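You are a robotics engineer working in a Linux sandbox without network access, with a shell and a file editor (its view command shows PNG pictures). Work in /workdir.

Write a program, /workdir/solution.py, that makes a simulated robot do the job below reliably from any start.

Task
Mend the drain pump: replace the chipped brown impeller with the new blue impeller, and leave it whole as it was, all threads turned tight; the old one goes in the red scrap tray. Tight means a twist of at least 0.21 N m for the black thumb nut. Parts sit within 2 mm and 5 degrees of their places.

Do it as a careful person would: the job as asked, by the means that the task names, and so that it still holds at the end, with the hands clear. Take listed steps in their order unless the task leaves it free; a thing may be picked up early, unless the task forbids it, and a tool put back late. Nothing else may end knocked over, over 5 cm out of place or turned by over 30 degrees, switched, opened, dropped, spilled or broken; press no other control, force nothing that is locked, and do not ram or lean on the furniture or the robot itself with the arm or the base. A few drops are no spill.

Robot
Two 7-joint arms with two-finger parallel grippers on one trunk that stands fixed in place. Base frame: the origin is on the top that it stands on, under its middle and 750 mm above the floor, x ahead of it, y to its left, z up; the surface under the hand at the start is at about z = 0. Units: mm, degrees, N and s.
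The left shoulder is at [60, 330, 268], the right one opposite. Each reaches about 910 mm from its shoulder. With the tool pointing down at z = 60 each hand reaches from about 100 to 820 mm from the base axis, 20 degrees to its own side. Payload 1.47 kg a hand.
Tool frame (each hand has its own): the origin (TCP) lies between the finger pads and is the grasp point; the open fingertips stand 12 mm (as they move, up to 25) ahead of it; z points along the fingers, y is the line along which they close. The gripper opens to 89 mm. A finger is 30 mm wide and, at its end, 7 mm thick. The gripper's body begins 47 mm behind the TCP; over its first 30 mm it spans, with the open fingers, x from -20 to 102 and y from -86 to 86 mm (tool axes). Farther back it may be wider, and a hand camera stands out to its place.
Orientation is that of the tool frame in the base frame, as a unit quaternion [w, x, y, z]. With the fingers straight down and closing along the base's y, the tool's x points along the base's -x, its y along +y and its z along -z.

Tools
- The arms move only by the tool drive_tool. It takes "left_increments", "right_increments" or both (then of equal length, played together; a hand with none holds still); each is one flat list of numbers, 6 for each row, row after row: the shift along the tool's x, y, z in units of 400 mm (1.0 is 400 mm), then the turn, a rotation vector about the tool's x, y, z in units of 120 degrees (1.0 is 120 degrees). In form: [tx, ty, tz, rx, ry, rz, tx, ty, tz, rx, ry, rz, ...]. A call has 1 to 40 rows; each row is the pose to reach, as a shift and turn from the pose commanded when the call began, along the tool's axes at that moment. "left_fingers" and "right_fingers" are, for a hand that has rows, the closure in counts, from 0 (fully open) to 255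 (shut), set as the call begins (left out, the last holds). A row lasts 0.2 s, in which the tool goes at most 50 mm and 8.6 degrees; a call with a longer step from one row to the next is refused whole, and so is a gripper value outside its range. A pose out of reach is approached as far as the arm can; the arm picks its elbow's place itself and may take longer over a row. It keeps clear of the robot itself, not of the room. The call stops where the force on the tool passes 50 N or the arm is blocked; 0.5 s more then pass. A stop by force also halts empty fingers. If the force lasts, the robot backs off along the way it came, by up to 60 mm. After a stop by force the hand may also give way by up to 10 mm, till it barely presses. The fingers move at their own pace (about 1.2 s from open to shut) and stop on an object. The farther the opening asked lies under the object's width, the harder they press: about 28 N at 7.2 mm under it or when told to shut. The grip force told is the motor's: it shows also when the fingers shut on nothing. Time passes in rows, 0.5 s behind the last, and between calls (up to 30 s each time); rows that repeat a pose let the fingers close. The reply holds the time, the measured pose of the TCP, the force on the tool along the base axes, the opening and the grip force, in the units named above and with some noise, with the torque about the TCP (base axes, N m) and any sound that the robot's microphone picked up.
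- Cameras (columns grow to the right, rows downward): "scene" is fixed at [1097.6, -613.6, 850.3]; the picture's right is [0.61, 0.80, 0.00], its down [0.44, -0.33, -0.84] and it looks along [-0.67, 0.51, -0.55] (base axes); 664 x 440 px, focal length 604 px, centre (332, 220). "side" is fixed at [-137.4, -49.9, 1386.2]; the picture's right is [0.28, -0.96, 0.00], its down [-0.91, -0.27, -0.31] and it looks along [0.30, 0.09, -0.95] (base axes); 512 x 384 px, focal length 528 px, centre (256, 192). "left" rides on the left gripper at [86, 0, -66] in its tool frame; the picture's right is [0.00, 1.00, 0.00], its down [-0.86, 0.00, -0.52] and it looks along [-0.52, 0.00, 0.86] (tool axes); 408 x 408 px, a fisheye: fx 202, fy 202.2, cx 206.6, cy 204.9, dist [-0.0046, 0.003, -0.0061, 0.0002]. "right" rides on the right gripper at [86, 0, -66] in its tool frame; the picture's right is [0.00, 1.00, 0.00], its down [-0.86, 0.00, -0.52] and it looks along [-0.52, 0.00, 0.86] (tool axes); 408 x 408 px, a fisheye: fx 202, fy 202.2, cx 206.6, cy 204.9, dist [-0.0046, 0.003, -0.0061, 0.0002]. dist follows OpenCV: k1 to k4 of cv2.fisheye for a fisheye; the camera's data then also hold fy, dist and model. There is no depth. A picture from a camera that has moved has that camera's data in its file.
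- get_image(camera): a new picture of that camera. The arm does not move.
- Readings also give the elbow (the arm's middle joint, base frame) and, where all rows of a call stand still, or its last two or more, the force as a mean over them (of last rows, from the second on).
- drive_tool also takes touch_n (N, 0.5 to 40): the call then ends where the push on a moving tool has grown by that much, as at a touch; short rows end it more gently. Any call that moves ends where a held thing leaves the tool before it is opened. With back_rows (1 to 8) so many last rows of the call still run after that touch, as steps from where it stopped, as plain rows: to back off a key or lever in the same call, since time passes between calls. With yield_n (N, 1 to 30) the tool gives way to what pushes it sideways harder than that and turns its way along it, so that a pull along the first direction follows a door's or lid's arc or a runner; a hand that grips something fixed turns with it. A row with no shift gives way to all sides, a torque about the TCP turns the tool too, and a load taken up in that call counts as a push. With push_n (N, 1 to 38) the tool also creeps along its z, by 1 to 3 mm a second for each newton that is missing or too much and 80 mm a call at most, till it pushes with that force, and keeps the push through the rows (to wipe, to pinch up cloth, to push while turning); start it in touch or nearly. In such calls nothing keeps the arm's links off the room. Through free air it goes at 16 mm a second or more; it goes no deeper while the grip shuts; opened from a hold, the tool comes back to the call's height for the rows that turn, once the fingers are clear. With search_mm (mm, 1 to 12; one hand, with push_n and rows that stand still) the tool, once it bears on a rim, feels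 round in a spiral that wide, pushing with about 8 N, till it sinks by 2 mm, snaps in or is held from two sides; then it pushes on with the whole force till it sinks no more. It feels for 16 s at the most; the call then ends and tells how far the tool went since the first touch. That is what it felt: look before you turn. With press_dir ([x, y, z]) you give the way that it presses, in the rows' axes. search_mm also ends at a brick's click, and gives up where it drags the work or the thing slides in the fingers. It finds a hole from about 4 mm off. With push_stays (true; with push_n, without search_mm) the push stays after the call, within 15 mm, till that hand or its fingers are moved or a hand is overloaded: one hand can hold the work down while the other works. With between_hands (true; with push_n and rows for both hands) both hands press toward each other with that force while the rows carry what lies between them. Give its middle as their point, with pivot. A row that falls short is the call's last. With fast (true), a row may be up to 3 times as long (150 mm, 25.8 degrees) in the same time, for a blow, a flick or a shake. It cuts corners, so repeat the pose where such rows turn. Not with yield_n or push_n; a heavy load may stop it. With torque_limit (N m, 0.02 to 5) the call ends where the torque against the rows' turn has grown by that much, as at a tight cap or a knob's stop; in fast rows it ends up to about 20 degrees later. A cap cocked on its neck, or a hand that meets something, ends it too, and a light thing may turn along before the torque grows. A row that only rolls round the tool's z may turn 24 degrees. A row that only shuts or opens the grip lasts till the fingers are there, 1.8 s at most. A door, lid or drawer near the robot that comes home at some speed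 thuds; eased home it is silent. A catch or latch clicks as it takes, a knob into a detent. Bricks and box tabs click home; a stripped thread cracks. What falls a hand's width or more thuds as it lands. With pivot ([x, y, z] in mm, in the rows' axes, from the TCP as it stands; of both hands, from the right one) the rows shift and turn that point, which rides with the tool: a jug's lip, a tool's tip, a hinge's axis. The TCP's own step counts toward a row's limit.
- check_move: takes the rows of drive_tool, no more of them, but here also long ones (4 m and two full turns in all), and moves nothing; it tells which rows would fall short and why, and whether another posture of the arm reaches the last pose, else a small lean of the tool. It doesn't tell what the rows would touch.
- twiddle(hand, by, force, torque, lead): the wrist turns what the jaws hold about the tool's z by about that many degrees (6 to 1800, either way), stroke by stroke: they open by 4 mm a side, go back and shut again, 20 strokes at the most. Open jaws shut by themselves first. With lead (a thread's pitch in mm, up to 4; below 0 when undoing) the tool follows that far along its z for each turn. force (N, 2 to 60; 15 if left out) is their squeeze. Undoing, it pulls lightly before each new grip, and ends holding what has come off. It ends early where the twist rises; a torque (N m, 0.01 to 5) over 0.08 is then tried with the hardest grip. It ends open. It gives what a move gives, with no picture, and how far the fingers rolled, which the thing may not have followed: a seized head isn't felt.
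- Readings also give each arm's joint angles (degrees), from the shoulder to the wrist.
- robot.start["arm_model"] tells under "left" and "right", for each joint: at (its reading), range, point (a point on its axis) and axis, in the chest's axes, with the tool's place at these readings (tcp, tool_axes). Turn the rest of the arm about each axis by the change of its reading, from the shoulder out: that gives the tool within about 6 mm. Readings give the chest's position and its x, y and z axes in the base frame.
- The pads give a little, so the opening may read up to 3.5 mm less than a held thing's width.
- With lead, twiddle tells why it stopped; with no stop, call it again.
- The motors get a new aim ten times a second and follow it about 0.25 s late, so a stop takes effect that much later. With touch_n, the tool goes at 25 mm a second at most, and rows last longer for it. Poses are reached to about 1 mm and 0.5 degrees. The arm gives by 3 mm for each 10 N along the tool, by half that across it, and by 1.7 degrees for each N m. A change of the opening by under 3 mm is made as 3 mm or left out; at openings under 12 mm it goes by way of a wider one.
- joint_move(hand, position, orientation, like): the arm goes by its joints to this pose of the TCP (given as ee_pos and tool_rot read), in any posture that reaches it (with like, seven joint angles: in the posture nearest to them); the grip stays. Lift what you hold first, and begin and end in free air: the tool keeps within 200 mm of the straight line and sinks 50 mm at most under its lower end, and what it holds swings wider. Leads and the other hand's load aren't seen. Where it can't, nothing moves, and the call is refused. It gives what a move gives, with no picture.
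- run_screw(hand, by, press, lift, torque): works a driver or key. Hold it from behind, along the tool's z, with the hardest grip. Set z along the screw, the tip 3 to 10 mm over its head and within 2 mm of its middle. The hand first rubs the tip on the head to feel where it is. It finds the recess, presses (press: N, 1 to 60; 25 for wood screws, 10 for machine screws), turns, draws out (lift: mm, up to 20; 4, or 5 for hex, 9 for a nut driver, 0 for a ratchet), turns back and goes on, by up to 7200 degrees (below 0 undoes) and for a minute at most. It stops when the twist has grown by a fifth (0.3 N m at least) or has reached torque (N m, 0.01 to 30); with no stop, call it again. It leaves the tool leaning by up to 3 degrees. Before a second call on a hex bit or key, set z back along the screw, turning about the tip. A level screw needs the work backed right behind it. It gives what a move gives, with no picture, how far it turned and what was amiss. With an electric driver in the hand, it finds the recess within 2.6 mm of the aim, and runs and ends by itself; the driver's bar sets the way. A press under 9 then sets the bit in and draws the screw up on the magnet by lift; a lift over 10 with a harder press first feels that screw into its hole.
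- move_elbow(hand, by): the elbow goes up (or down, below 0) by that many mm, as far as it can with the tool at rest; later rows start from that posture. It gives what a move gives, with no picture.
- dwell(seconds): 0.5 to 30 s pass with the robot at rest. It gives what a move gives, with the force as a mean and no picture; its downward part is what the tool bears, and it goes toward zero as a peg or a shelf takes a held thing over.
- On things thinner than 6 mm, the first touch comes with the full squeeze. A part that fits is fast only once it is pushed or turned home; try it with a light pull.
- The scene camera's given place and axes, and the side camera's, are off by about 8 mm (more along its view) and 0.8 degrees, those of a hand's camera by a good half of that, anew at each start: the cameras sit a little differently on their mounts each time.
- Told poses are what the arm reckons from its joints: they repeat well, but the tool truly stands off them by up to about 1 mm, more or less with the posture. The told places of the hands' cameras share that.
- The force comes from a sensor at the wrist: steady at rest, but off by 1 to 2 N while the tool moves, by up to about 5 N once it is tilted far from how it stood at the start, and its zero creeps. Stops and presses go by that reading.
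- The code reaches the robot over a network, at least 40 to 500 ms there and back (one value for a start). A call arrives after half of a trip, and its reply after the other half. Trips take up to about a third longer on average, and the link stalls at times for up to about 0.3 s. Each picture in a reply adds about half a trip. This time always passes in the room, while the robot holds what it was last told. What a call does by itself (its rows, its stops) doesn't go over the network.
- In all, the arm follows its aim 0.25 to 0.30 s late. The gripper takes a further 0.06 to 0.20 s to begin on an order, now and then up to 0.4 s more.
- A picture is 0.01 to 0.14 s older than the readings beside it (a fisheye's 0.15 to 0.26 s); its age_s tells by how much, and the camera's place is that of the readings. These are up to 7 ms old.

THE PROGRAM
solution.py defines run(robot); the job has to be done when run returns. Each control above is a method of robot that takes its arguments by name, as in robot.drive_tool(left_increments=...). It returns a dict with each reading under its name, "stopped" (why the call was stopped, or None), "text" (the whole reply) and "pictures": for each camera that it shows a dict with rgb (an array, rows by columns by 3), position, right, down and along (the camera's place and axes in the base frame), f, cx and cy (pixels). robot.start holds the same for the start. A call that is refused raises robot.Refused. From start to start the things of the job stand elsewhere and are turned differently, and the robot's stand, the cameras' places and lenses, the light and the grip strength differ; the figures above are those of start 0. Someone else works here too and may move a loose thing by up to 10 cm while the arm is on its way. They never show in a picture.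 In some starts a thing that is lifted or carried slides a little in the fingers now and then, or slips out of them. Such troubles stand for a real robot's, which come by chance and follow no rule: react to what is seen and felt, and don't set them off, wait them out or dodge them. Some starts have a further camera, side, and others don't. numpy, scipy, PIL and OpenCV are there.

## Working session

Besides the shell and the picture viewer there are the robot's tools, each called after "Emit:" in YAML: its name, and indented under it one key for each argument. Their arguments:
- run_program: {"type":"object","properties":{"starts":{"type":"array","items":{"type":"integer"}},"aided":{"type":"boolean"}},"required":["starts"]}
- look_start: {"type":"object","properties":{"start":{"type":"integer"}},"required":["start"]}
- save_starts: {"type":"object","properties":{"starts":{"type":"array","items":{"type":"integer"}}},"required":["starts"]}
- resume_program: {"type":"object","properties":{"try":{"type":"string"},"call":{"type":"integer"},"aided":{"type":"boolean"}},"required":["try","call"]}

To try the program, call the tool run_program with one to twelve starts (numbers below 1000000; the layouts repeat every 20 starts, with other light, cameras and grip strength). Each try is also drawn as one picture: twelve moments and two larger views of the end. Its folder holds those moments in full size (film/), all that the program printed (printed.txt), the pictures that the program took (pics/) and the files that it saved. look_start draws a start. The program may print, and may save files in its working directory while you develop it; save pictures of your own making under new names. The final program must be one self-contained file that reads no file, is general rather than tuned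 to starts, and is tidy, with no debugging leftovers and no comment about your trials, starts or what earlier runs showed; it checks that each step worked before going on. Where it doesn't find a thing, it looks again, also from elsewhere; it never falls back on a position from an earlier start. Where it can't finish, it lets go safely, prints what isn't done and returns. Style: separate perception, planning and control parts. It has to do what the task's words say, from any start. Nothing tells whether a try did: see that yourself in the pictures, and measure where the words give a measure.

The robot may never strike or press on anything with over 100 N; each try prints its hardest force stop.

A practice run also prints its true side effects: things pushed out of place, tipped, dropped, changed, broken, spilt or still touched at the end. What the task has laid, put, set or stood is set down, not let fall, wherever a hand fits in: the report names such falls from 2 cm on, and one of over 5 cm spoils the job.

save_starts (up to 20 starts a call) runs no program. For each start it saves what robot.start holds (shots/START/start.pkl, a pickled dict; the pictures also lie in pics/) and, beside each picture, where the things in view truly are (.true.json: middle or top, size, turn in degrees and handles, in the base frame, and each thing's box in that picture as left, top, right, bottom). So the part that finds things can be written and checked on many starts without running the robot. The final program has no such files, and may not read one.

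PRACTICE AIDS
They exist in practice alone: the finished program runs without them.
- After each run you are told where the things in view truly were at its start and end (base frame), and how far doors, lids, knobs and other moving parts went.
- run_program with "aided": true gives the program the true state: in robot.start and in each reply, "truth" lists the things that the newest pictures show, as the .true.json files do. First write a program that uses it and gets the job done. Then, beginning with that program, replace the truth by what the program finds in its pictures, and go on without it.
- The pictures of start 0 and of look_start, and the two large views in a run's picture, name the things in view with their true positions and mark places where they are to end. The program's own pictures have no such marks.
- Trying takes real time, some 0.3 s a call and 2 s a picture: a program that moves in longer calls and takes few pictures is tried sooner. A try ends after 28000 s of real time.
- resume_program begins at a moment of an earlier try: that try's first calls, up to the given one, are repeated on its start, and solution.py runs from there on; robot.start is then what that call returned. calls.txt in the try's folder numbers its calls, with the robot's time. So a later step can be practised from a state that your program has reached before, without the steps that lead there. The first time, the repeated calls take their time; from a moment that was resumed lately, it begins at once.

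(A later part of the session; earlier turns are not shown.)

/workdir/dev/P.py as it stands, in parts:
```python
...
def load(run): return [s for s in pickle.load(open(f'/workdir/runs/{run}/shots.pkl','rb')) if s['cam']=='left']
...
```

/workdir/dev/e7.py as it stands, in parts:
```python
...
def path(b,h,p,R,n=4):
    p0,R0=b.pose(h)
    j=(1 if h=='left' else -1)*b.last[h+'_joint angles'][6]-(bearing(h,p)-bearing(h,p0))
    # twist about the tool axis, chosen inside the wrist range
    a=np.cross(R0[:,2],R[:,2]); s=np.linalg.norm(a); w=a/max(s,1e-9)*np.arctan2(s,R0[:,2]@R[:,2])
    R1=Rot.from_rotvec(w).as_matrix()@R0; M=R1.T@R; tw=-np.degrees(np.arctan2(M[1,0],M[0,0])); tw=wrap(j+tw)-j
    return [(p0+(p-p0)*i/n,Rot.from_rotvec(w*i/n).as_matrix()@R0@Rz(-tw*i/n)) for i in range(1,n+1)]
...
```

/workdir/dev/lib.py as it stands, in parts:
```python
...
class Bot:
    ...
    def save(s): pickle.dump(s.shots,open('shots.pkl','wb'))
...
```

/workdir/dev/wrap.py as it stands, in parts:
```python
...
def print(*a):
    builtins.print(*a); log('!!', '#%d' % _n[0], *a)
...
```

View /workdir/runs/026_start159/film.png

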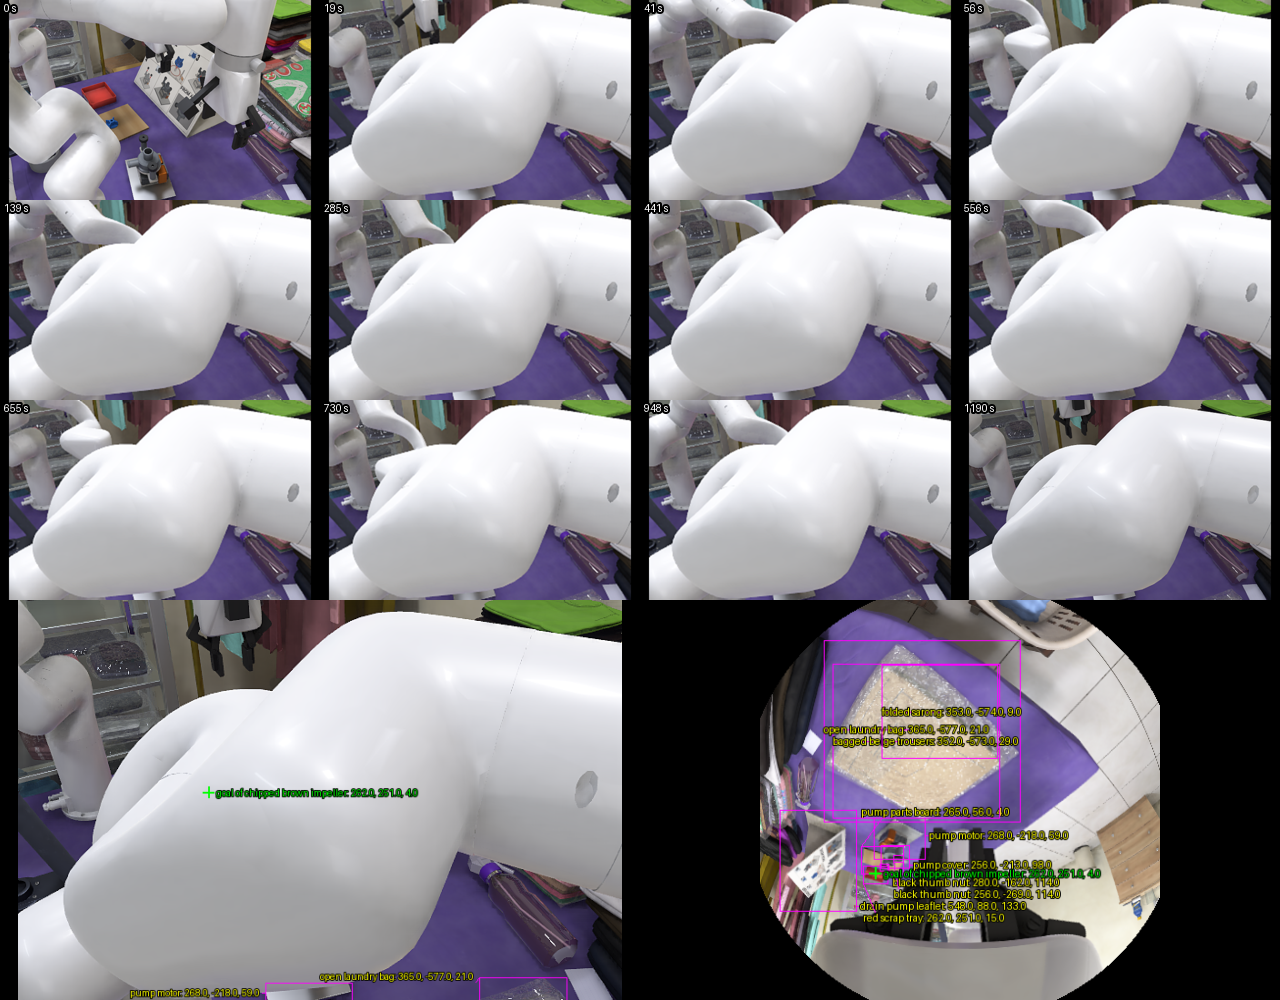

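View /workdir/runs/026_start170/film.png

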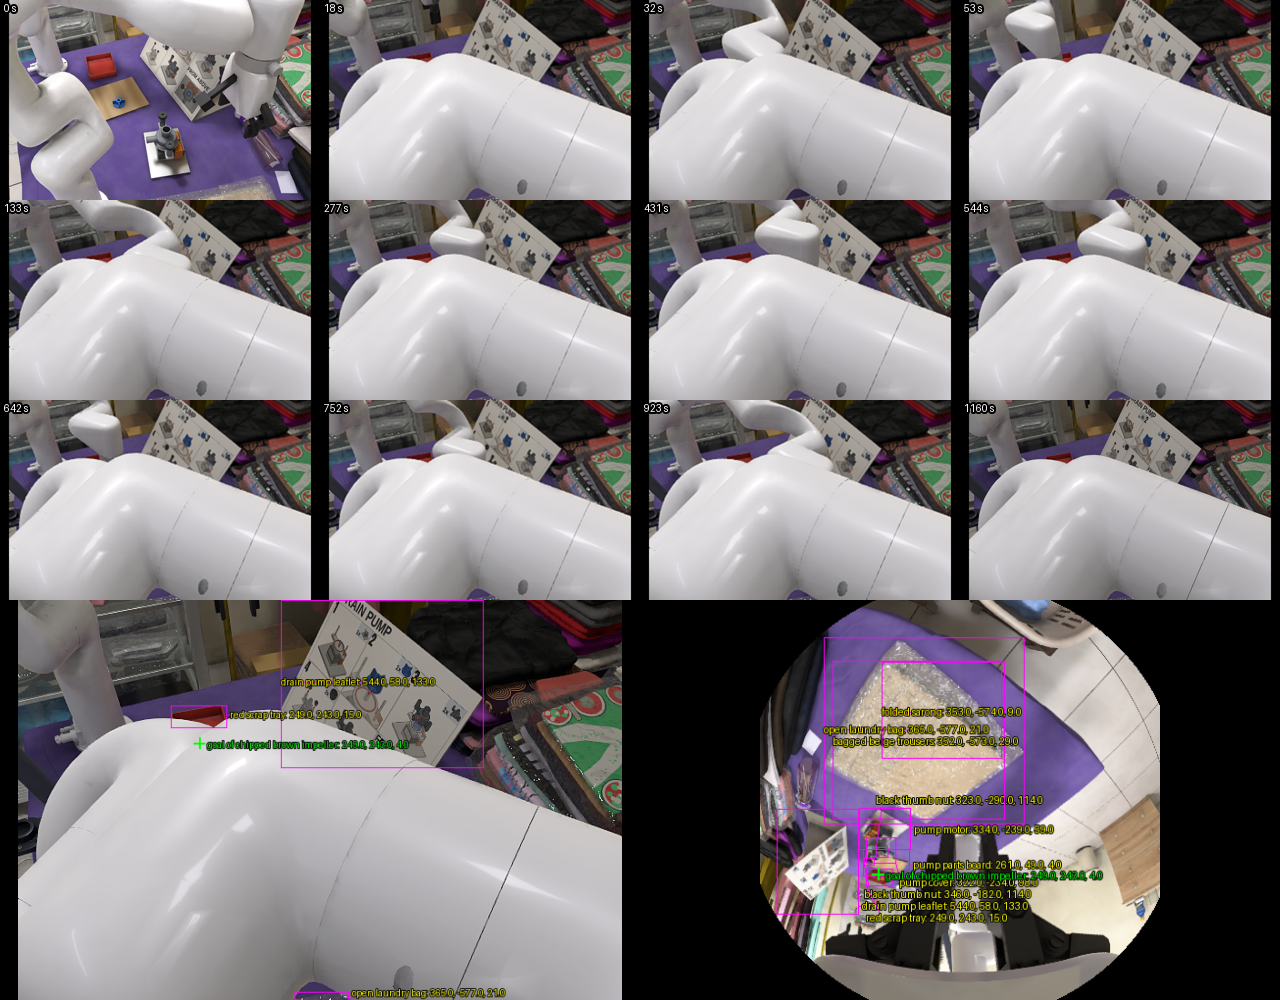

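```bash
cd /workdir; python3 - <<'E'
from PIL import Image, ImageDraw
rows=[('159',[169,171,246,312,352]),('170',[171,173,253,319,360])]
W=408
im=Image.new('RGB',(W*4,W*2))
import json,numpy as np,glob,os
for r,(s,_) in enumerate(rows):
    d=f'runs/026_start{s}/pics/'
    tray={'159':np.array([262,251,14.]),'170':np.array([249,243,14.])}[s]
    cand=[]
    for f in sorted(glob.glob(d+'*_left.json')):
        j=json.load(open(f)); n=int(os.path.basename(f)[:3])
        p=np.array(j['position']); v=tray-p; c=np.dot(v,j['along'])/np.linalg.norm(v)
        cand.append((n,round(float(np.linalg.norm(v))),round(float(np.degrees(np.arccos(c))))))
    print(s,[c for c in cand if c[0]>150 and c[2]<65])
E
```

```text
159 [(159, 159, 25), (161, 180, 3), (169, 144, 24), (171, 164, 2), (176, 241, 57), (178, 251, 50), (237, 538, 62), (239, 532, 63), (246, 525, 64), (249, 366, 64), (251, 383, 60), (286, 650, 38), (297, 289, 56), (299, 309, 52), (302, 279, 61), (312, 495, 54), (314, 489, 55), (323, 501, 53), (335, 543, 38), (343, 500, 53)]
170 [(161, 159, 25), (163, 180, 3), (171, 144, 24), (173, 163, 2), (178, 272, 59), (180, 285, 53), (184, 292, 51), (187, 278, 57), (244, 567, 59), (246, 561, 60), (253, 556, 61), (256, 378, 62), (258, 403, 58), (293, 665, 39), (304, 223, 58), (306, 229, 50), (309, 232, 49), (313, 207, 57), (319, 490, 64), (328, 534, 51), (343, 572, 35), (351, 533, 51)]
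```

View /workdir/v/ends.png

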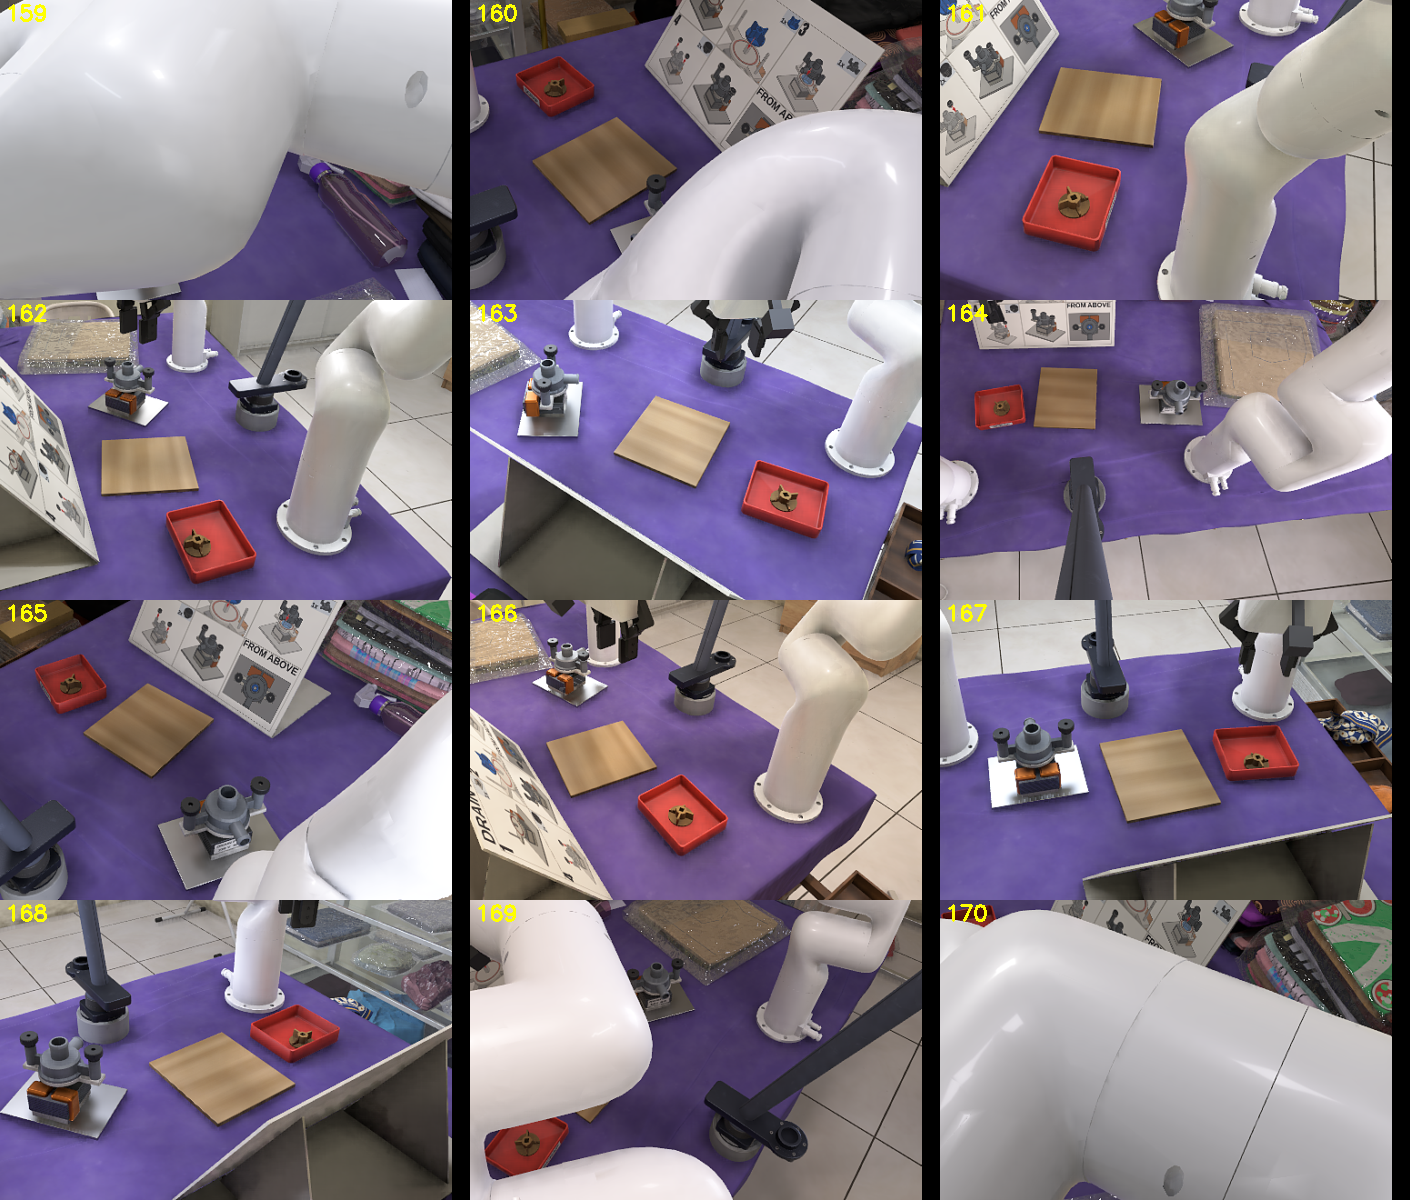

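```bash
cd /workdir; python3 - <<'E'
from PIL import Image, ImageDraw
rows=[('159',[171,299,302,352]),('170',[173,309,313,360])]
W=408
im=Image.new('RGB',(W*4,W*2))
for r,(s,ns) in enumerate(rows):
    for c,n in enumerate(ns):
        p=Image.open(f'runs/026_start{s}/pics/{n:03d}_left.png').convert('RGB')
        ImageDraw.Draw(p).text((4,4),f'{s} #{n}',fill=(255,255,0))
        im.paste(p,(c*W,r*W))
im.save('v/check_026.png')
E
for s in 159 160 161 162 163 164 165 166 167 168 169 170; do echo "== $s"; grep -n -i "twiddle" runs/026_start$s/calls.txt | tail -4 | cut -c1-260; done; head -30 runs/026_start159/calls.txt | cut -c1-220
```

```text
== 159
261:261 948.4 s twiddle
297:297 1064.6 s twiddle
308:308 1151.0 s twiddle
318:318 1179.6 s twiddle
== 160
321:321 1031.8 s twiddle
355:355 1149.4 s twiddle
366:366 1235.9 s twiddle
376:376 1264.8 s twiddle
== 161
284:284 926.2 s twiddle
319:319 1038.7 s twiddle
334:334 1123.3 s twiddle
345:345 1149.6 s twiddle
== 162
314:314 1043.5 s twiddle
359:359 1181.5 s twiddle
374:374 1269.0 s twiddle
385:385 1297.8 s twiddle
== 163
267:267 946.2 s twiddle
308:308 1065.6 s twiddle
323:323 1151.6 s twiddle
333:333 1179.8 s twiddle
== 164
273:273 968.5 s twiddle
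306:306 1082.2 s twiddle
320:320 1169.1 s twiddle
330:330 1196.7 s twiddle
== 165
315:315 971.0 s twiddle
350:350 1083.2 s twiddle
367:367 1168.8 s twiddle
377:377 1197.3 s twiddle
== 166
304:304 1088.4 s twiddle
337:337 1209.3 s twiddle
351:351 1298.9 s twiddle
361:361 1328.7 s twiddle
== 167
266:266 974.9 s twiddle
300:300 1090.5 s twiddle
314:314 1177.4 s twiddle
324:324 1206.4 s twiddle
== 168
288:288 1193.5 s twiddle
321:321 1309.4 s twiddle
336:336 1397.1 s twiddle
346:346 1427.1 s twiddle
== 169
262:262 910.9 s twiddle
302:302 1020.6 s twiddle
316:316 1105.5 s twiddle
326:326 1131.1 s twiddle
== 170
269:269 922.7 s twiddle
303:303 1032.5 s twiddle
317:317 1123.2 s twiddle
327:327 1150.5 s twiddle
1 1.7 s drive_tool
2 5.6 s drive_tool
3 8.6 s drive_tool
4 12.5 s joint_move
5 15.6 s drive_tool
6 15.8 s get_image
7 19.2 s drive_tool
8 19.4 s get_image
9 25.0 s check_move
10 29.4 s drive_tool
11 29.6 s get_image
12 29.9 s check_move
13 33.9 s drive_tool
14 34.1 s get_image
15 34.4 s check_move
16 37.8 s drive_tool
17 38.0 s get_image
18 38.3 s check_move
19 41.5 s drive_tool
20 41.7 s get_image
21 45.7 s check_move
22 49.3 s drive_tool
23 49.5 s get_image
24 52.0 s drive_tool
25 52.2 s get_image
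26 52.8 s check_move
27 55.9 s drive_tool
28 56.1 s get_image
29 58.4 s drive_tool
30 58.6 s get_image
```

View /workdir/v/check_026.png

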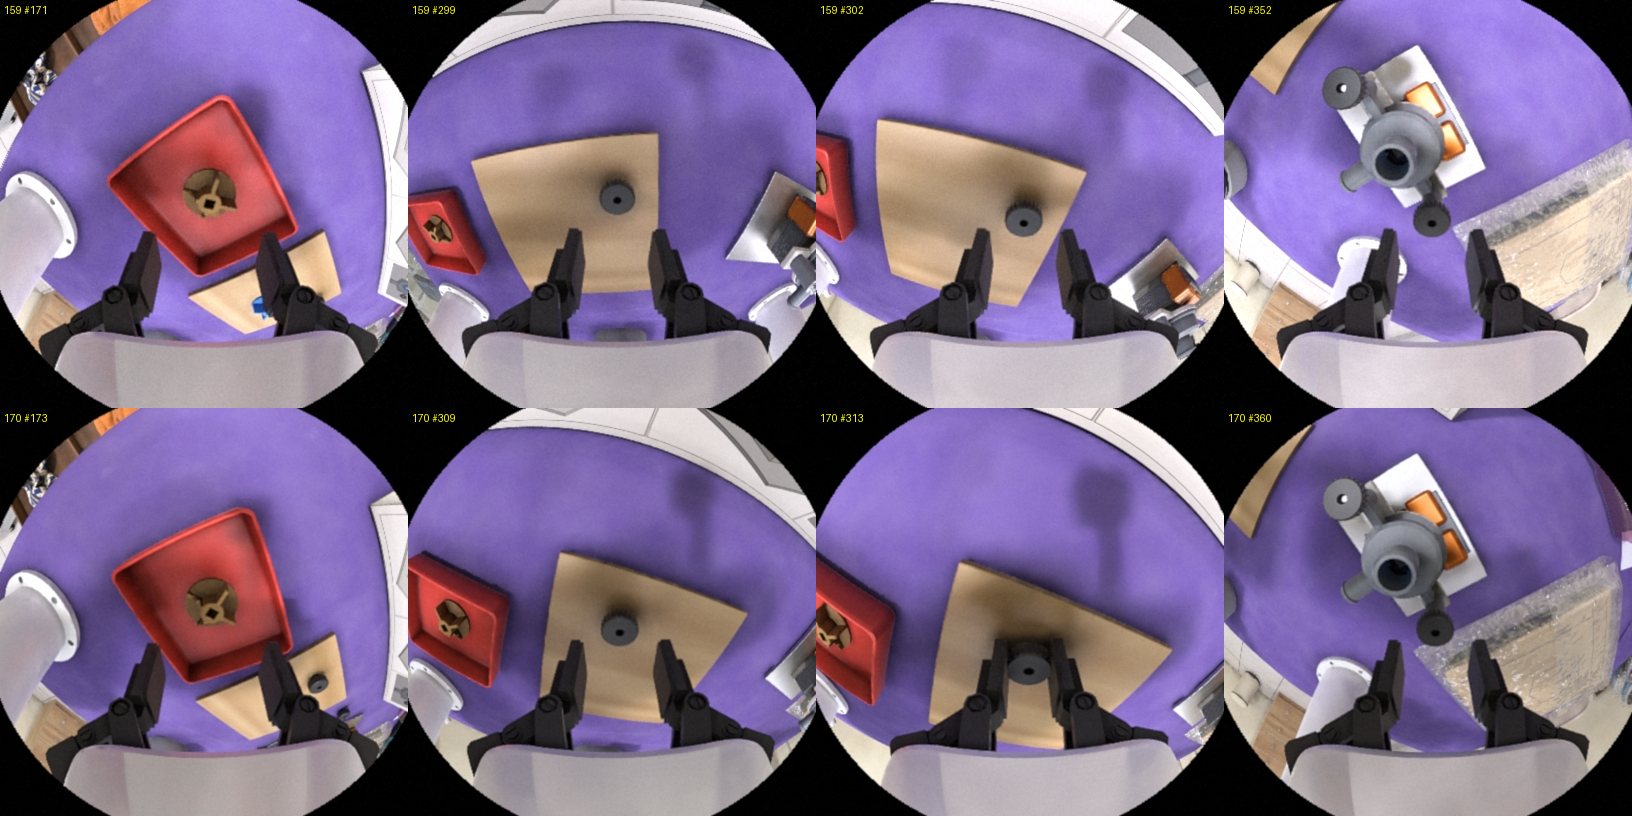

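```bash
cd /workdir; cat src/a_geometry.py src/f_control.py
```

```text
"""Mend the drain pump: exchange its impeller and close it up again.

The left hand does the work and its camera does the seeing; the right hand holds
the pump down while the old impeller is pulled. Units: mm, degrees, N, s. Poses
are 4 x 4 matrices in the base frame unless their name says otherwise.
"""
import copy
from dataclasses import dataclass, replace
from functools import cache, cached_property
from itertools import chain, islice, product

import cv2
import numpy as np
from scipy import ndimage
from scipy.spatial.transform import Rotation

# =============================================================================
# Geometry
# =============================================================================

X, Y, Z = np.eye(3)


def shift(x=0.0, y=0.0, z=0.0):
    pose = np.eye(4)
    pose[:3, 3] = x, y, z
    return pose


def turn(x=0.0, y=0.0, z=0.0):
    """A rotation, given as a rotation vector in degrees."""
    pose = np.eye(4)
    pose[:3, :3] = cv2.Rodrigues(np.radians([x, y, z]))[0]
    return pose


def standing(x, y, z, yaw=0.0):
    return shift(x, y, z) @ turn(z=yaw)


def pointing_down(x, y, z, yaw):
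    """A tool pose with the fingers down; its camera lies toward yaw + 180."""
    return standing(x, y, z, yaw) @ turn(y=180)


def inverse(pose):
    result = np.eye(4)
    result[:3, :3] = pose[:3, :3].T
    result[:3, 3] = -pose[:3, :3].T @ pose[:3, 3]
    return result


def apply(pose, points):
    return np.asarray(points, float) @ pose[:3, :3].T + pose[:3, 3]


def rotation_vector(pose):
    return Rotation.from_matrix(pose[:3, :3]).as_rotvec(degrees=True)


def unit(vectors):
    return vectors / np.maximum(np.linalg.norm(vectors, axis=-1, keepdims=True), 1e-9)


def wrap(angle, period=360.0):
    return (angle + period / 2) % period - period / 2


def azimuth(vector):
    return np.degrees(np.arctan2(vector[1], vector[0]))


def yaw_of(pose):
    """Heading of an upright part, or of a tool that points down."""
    return azimuth(pose[:3, 1]) - 90


def tilt_of(pose):
    """How far a pose's z axis leans from straight up."""
    return np.degrees(np.arccos(np.clip(pose[2, 2], -1, 1)))


def apart(a, b):
    """Horizontal distance between two poses."""
    return np.linalg.norm(a[:2, 3] - b[:2, 3])


def difference(a, b):
    """The distance and the angle between two poses."""
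    step = inverse(a) @ b
    return np.linalg.norm(step[:3, 3]), np.linalg.norm(rotation_vector(step))


def span(low, high, step):
    """Evenly spread values from low to high, at most a step apart."""
    return np.linspace(low, high, int(np.ceil((high - low) / step - 1e-6)) + 1)


def lattice(xs, ys, zs):
    return np.stack(np.meshgrid(xs, ys, zs, indexing="ij"), axis=-1).reshape(-1, 3).astype(float)


def disc_lattice(radius, step, zs=(0,)):
    points = lattice(span(-radius, radius, step), span(-radius, radius, step), zs)
    return points[np.hypot(points[:, 0], points[:, 1]) <= radius + step / 2]


# =============================================================================
# Control: the hands
# =============================================================================

FINGER_OPENINGS = (0, 7.9, 18.8, 30, 36.8, 54, 72, 88.8)
FINGER_COUNTS = (255, 230, 200, 170, 150, 100, 50, 0)
TOUCH_FORCE = 3.5
HOLD_FORCE, FIT_FORCE = 32.0, 42.0
LONGEST_SLIDE = 16.0
STAND_BY = np.array([330.0, 140.0, 340.0])
STAND_BY_JOINTS, CARRYING_JOINTS = [35, -29, 0, 125, 0, 83], [35, -18, 0, 153, 0, 45]
HOLDER_HIGH_Z = 315.0
HOLDER_ASIDE = np.array([330.0, -660.0, 420.0])
HOLDER_REST = pointing_down(326, -755, 347, 122.5) @ turn(y=-15)
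HOLDER_REST_JOINTS = [115, -20, -172, 70, 0, 105, 0]
HOLDER_WORK_JOINTS = ([100, -42, -76, 122, 0, 97, 62], [130, -42, -86, 105, 0, 105, 62])


class Setback(Exception):
    """A step didn't work; it may be tried again."""


class Hand:
    """One arm and its gripper. `aim` follows the pose that the robot was last told."""

    def __init__(self, robot, readings, side):
        self.robot, self.readings, self.side = robot, readings, side
        self.aim = self.pose

    @property
    def pose(self):
        pose = shift(*self.readings[f"{self.side}_ee_pos"])
        quaternion = np.roll(self.readings[f"{self.side}_tool_rot"], -1)
        pose[:3, :3] = Rotation.from_quat(quaternion).as_matrix()
        return pose

    @property
    def opening(self):
        return max(0.0, self.readings[f"{self.side}_opening"])

    @property
    def force(self):
        return np.array(self.readings[f"{self.side}_contact_force"])

    @property
    def roll(self):
        return self.readings[f"{self.side}_joint angles"][6]

    def call(self, control, **arguments):
        try:
            reply = getattr(self.robot, control)(**arguments)
        except self.robot.Refused as refusal:
            raise Setback(f"{control} was refused: {refusal}") from refusal
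        self.readings.update(reply)
        return reply

    def increments(self, poses):
        steps = [inverse(self.aim) @ pose for pose in poses]
        rows = [np.r_[step[:3, 3] / 400, rotation_vector(step) / 120] for step in steps]
        return {f"{self.side}_increments": np.ravel(rows).tolist()}

    def can_follow(self, poses):
        return "every row is in reach" in self.call("check_move", **self.increments(poses))["text"]

    def send(self, rows, **options):
        """Play one call's rows. Gives why the robot stopped early, if it did."""
        stopped = self.call("drive_tool", **self.increments(rows), **options)["stopped"]
        if stopped and "left the tool" in stopped:
            # Either hand may set this off. Let the fingers show whether a part is lost, then go on.
            self.aim = self.pose
            self.call("dwell", seconds=1.5)
            rows = rows[np.argmin([sum(difference(row, self.aim)) for row in rows]):]
            stopped = self.call("drive_tool", **self.increments(rows), **options)["stopped"]
        self.aim = self.pose if stopped else rows[-1]
        return stopped

    def drive(self, poses, opening=None, **options):
        """Go through poses, one to a row. Gives why the hand didn't get through, if so."""
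        size = 40 if options else 20
        if opening is not None:
            counts = np.interp(opening, FINGER_OPENINGS, FINGER_COUNTS)
            options[f"{self.side}_fingers"] = round(counts)
        for first in range(0, len(poses), size):
            stopped = self.send(poses[first:first + size], **options)
            if stopped or difference(self.aim, self.pose)[0] > 20:
                self.aim = self.pose
                return stopped or "it fell short"
        return None

    def move(self, poses, opening=None):
        """Go through free air, come to rest and make sure of having arrived."""
        goal = poses[-1]
        stopped = self.drive(poses + [goal] * 2, opening)
        if not stopped and max(difference(self.pose, goal)) > 2.5:
            self.aim = self.pose
            stopped = self.drive(straight(self.aim, goal, 15) + [goal] * 2)
        if stopped or max(difference(self.pose, goal)) > 3:
            self.aim = self.pose
            raise Setback(f"the {self.side} hand didn't get where it should ({stopped})")
        self.aim = between(self.aim, self.pose, 3)[1]

    def settle(self, goal):
        """Go the last short way to a pose, as exactly as the arm can."""
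        for _ in range(3):
            self.drive(straight(self.aim, goal, 10) + [goal])
            if max(difference(self.pose, goal)) < 0.7:
                break
            self.aim = between(self.aim, self.pose, 2)[1]

    def feel(self, goal, force, step=2.0):
        """Go straight toward a pose till the hand meets a force; tells whether it did."""
        rows = [self.aim] + straight(self.aim, goal, max(step, difference(self.aim, goal)[0] / 39))
        if self.drive(rows[1:], touch_n=force) is None:
            return False
        way = between(rows[0], goal, 400)
        self.aim = min(way, key=lambda pose: np.linalg.norm(pose[:3, 3] - self.pose[:3, 3]))
        return True

    def push(self, force, **options):
        self.drive([self.aim] * 10, push_n=force, **options)
        self.aim = self.pose

    def strain(self, way, distance):
        """Work a tight fit straight up (way 1) or down (-1); tells whether it went that far.

        Under load the arm gives sideways too, which would cock the part and jam it.
        So the load grows in steps, and each step yields to the force from the side.
        """
        unloaded, start, at_full_force = self.force, self.pose, 0
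        for _ in range(24):
            load = self.force - unloaded
            missing = FIT_FORCE + way * load[2]
            at_full_force += missing < 4
            if at_full_force > 2 or way * (self.pose - start)[2, 3] > distance:
                break
            if self.send([shift(*0.3 * load[:2], way * min(0.35 * missing, 5)) @ self.aim] * 3):
                break
        went = way * (self.pose - start)[2, 3]
        self.drive(straight(self.aim, shift(*(self.pose - self.aim)[:3, 3]) @ self.aim, 8))
        return went > distance

    def swing_to(self, pose, joints):
        """Go to a pose by the joints, into the posture nearest to the given one."""
        orientation = np.roll(Rotation.from_matrix(pose[:3, :3]).as_quat(), 1)
        self.call("joint_move", hand=self.side, position=pose[:3, 3].tolist(),
                  orientation=orientation.tolist(), like=joints)
        self.aim = self.pose

    def set_fingers(self, opening):
        self.drive([self.aim], opening)

    def back_off(self, distance, direction=Z):
        self.drive(straight(self.aim, shift(*distance * direction) @ self.aim, 12))
        if max(difference(self.aim, self.pose)) > 1.5:
            self.aim = self.pose


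class Worker(Hand):
    """The left hand, which looks about, and takes and carries the parts."""

    def __init__(self, robot, readings, scene, holder):
        super().__init__(robot, readings, "left")
        self.scene, self.holder = scene, holder
        self.mount = np.zeros(6)
        self.part = self.grip = self.width = None

    def call(self, control, **arguments):
        """With every reply, make sure that a carried part is still there."""
        reply = super().call(control, **arguments)
        if self.part and self.opening < 0.4 * self.width:
            part, self.part, self.aim = self.part, None, self.pose
            part.trace = self.held_pose[:3, 3]
            raise Setback(f"the {part.kind.name} slipped out of the fingers")
        return reply

    @property
    def held_pose(self):
        return self.pose @ self.grip

    def skin(self, opening=None):
        """Points all over the hand and what it holds, in the tool frame."""
        skins = [hand_skin(round(width)) for width in (self.opening, opening) if width is not None]
        if self.part:
            skins.append(apply(self.grip, self.part.kind.shape.skin(6)))
        return np.concatenate(skins)

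    def way_to(self, goal, opening=None):
        """An empty hand keeps high; a part is carried slowly and just clear of things."""
        heights = self.scene.heights()
        if not self.holder.at_rest:
            points = apply(self.holder.pose, hand_skin(HOLDER_OPENING))
            np.maximum.at(heights, cells(points), points[:, 2])
        if self.part:
            heights, step, floor = np.maximum(heights, 25) + LONGEST_SLIDE + 5, 18, 0
        else:
            heights, step, floor = heights + 18, 42, min(self.aim[2, 3], goal[2, 3])
        stops = [pose[:3, 3] for pose in (self.scene.pump, self.scene.board) if pose is not None]
        return route_in_reach(self.aim, self.roll, goal, stops, Terrain(heights),
                              self.skin(opening), step, floor)

    def travel(self, goal, opening=None):
        """Go to a pose; while the other hand is at the pump, feel the last way down."""
        rows = self.way_to(goal, opening)
        if overstretch(rows) > 12:
            raise Setback("the arm is too short to keep clear on its way")
        if self.holder.at_pump:
            self.move(rows[:1 + np.argmax([apart(row, goal) < 0.01 for row in rows])], opening)
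            if self.feel(goal, 6, step=5):
                raise Setback("the hands are in each other's way")
        else:
            self.move(rows, opening)

    def stand_by(self, roll=None):
        """Wait to the left of the pump, low if a part is held, and bring the elbow back up."""
        roll = float(np.clip(self.roll, -140, 140) if roll is None else roll)
        tool = pointing_down(*STAND_BY, yaw_for(roll, STAND_BY))
        if self.part:
            tool = Terrain(self.scene.heights()).above(shift(z=-tool[2, 3]) @ tool, self.skin(), 60)
        self.travel(tool)
        self.swing_to(tool, [*(CARRYING_JOINTS if self.part else STAND_BY_JOINTS), roll])

    def can_reach(self, first, *others):
        rows = self.way_to(first)
        return self.can_follow(rows[::1 + len(rows) // 30] + [first, *others])

    def first_in_reach(self, options, poses_of):
        """The first of some options whose poses the arm can reach, if any."""
        reachable = (option for option in islice(options, 30) if self.can_reach(*poses_of(option)))
        return next(reachable, None)

    def choose(self, options, poses_of, what):
        option = self.first_in_reach(options, poses_of)
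        if option is None:
            raise Setback(f"the hand can't get at {what}")
        return option

    def view(self):
        picture = self.call("get_image", camera="left")["pictures"]["left"]
        view = View(picture, self.pose, self.opening, self.mount)
        return view.behind(fingers_shape(HOLDER_OPENING), self.holder.pose)

    def look(self):
        view = self.view()
        return view.behind(self.part.kind.shape, self.held_pose) if self.part else view

    def look_from(self, tool):
        self.travel(tool)
        return self.look()

    def reach_down(self, tool):
        """Bring the open fingers round a part, along their length."""
        above = tool @ shift(z=apply(inverse(tool), self.pose[:3, 3])[2])
        if max(difference(self.aim, above)) > 2:
            self.settle(above)
        if self.feel(tool, 6, step=5):
            raise Setback("the fingers met something on their way down")

    def grasp(self, part, width):
        pose = self.scene.pose_of(part)
        self.set_fingers(0)
        if abs(self.opening - width) > 5:
            self.set_fingers(width + SPARE_OPENING)
            raise Setback(f"the fingers didn't close on the {part.kind.name} as they should")
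        self.note_hold(part, inverse(self.pose) @ pose)

    def note_hold(self, part, grip):
        self.part, self.grip, self.width = part, grip, self.opening
        part.mounted, part.pose = False, None

    def measure_grip(self, may_have_slid):
        """See how the part sits in the fingers; gives the view."""
        view, kind = self.view(), self.part.kind
        grip = find_in_hand(view, kind, self.grip, may_have_slid)
        if grip is not None:
            self.grip = grip
        return view.behind(kind.shape, self.held_pose)

    def let_go(self):
        """Open the fingers and draw them back; gives the pose in which the part was left."""
        pose, self.part = self.held_pose, None
        self.set_fingers(self.width + SPARE_OPENING)
        self.back_off(HOVER, -self.aim[:3, 2])
        return pose

    def twiddle(self, **arguments):
        stopped = self.call("twiddle", hand="left", **arguments)["stopped"]
        self.aim = self.pose
        return stopped or ""


class Holder(Hand):
    """The right hand, which keeps out of the way except to hold the pump down."""

    def __init__(self, robot, readings):
        super().__init__(robot, readings, "right")
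        self.at_rest = self.at_pump = False

    def make_room(self):
        """Go up and out to the right, unwinding the wrist on the way."""
        self.move(straight(self.aim, shift(z=HOLDER_ASIDE[2] - self.aim[2, 3]) @ self.aim, 42))
        spin = (self.roll + azimuth(HOLDER_ASIDE[:2] - RIGHT_SHOULDER)
                - azimuth(self.aim[:2, 3] - RIGHT_SHOULDER))
        goal = pointing_down(*HOLDER_ASIDE, yaw_of(self.aim) + spin)
        count = 1 + int(max(apart(self.aim, goal) / 42, abs(spin) / ROW_TURN))
        self.move(between(self.aim, goal, count, spin)[1:], HOLDER_OPENING)

    def rest(self):
        if not self.at_rest:
            self.swing_to(HOLDER_REST, HOLDER_REST_JOINTS)
            self.at_rest = True

    def get_ready(self, tool):
        """Swing high over a holding pose; tells whether it is in reach with the elbow out."""
        high = shift(z=HOLDER_HIGH_Z - tool[2, 3]) @ tool
        self.at_rest = False
        for joints in HOLDER_WORK_JOINTS:
            try:
                self.swing_to(high, joints)
            except Setback:
                continue
            elbow_is_out = self.readings["right_elbow"][1] < RIGHT_SHOULDER[1] - 50
            if elbow_is_out and self.can_follow([shift(z=60) @ tool, shift(z=-10) @ tool]):
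                return True
        return False

    def bear_down(self, tool):
        self.at_pump = True
        self.move(straight(self.aim, shift(z=60) @ tool, 30))
        if not self.feel(shift(z=-10) @ tool, TOUCH_FORCE, step=3) or abs(
                self.pose[2, 3] - tool[2, 3]) > 6:
            raise Setback("the right hand didn't meet the pump's deck")
        unloaded = self.force[2]
        self.push(HOLD_FORCE, press_dir=(-Z @ self.aim[:3, :3]).tolist(), push_stays=True)
        if self.force[2] - unloaded < 0.5 * HOLD_FORCE:
            raise Setback("the right hand doesn't bear on the pump")

    def ease_off(self):
        if self.at_pump:
            self.back_off(15)
            self.at_pump = False

    def stow(self):
        if not self.at_rest:
            self.ease_off()
            self.back_off(max(0, HOLDER_HIGH_Z - self.aim[2, 3]))
            self.rest()
```

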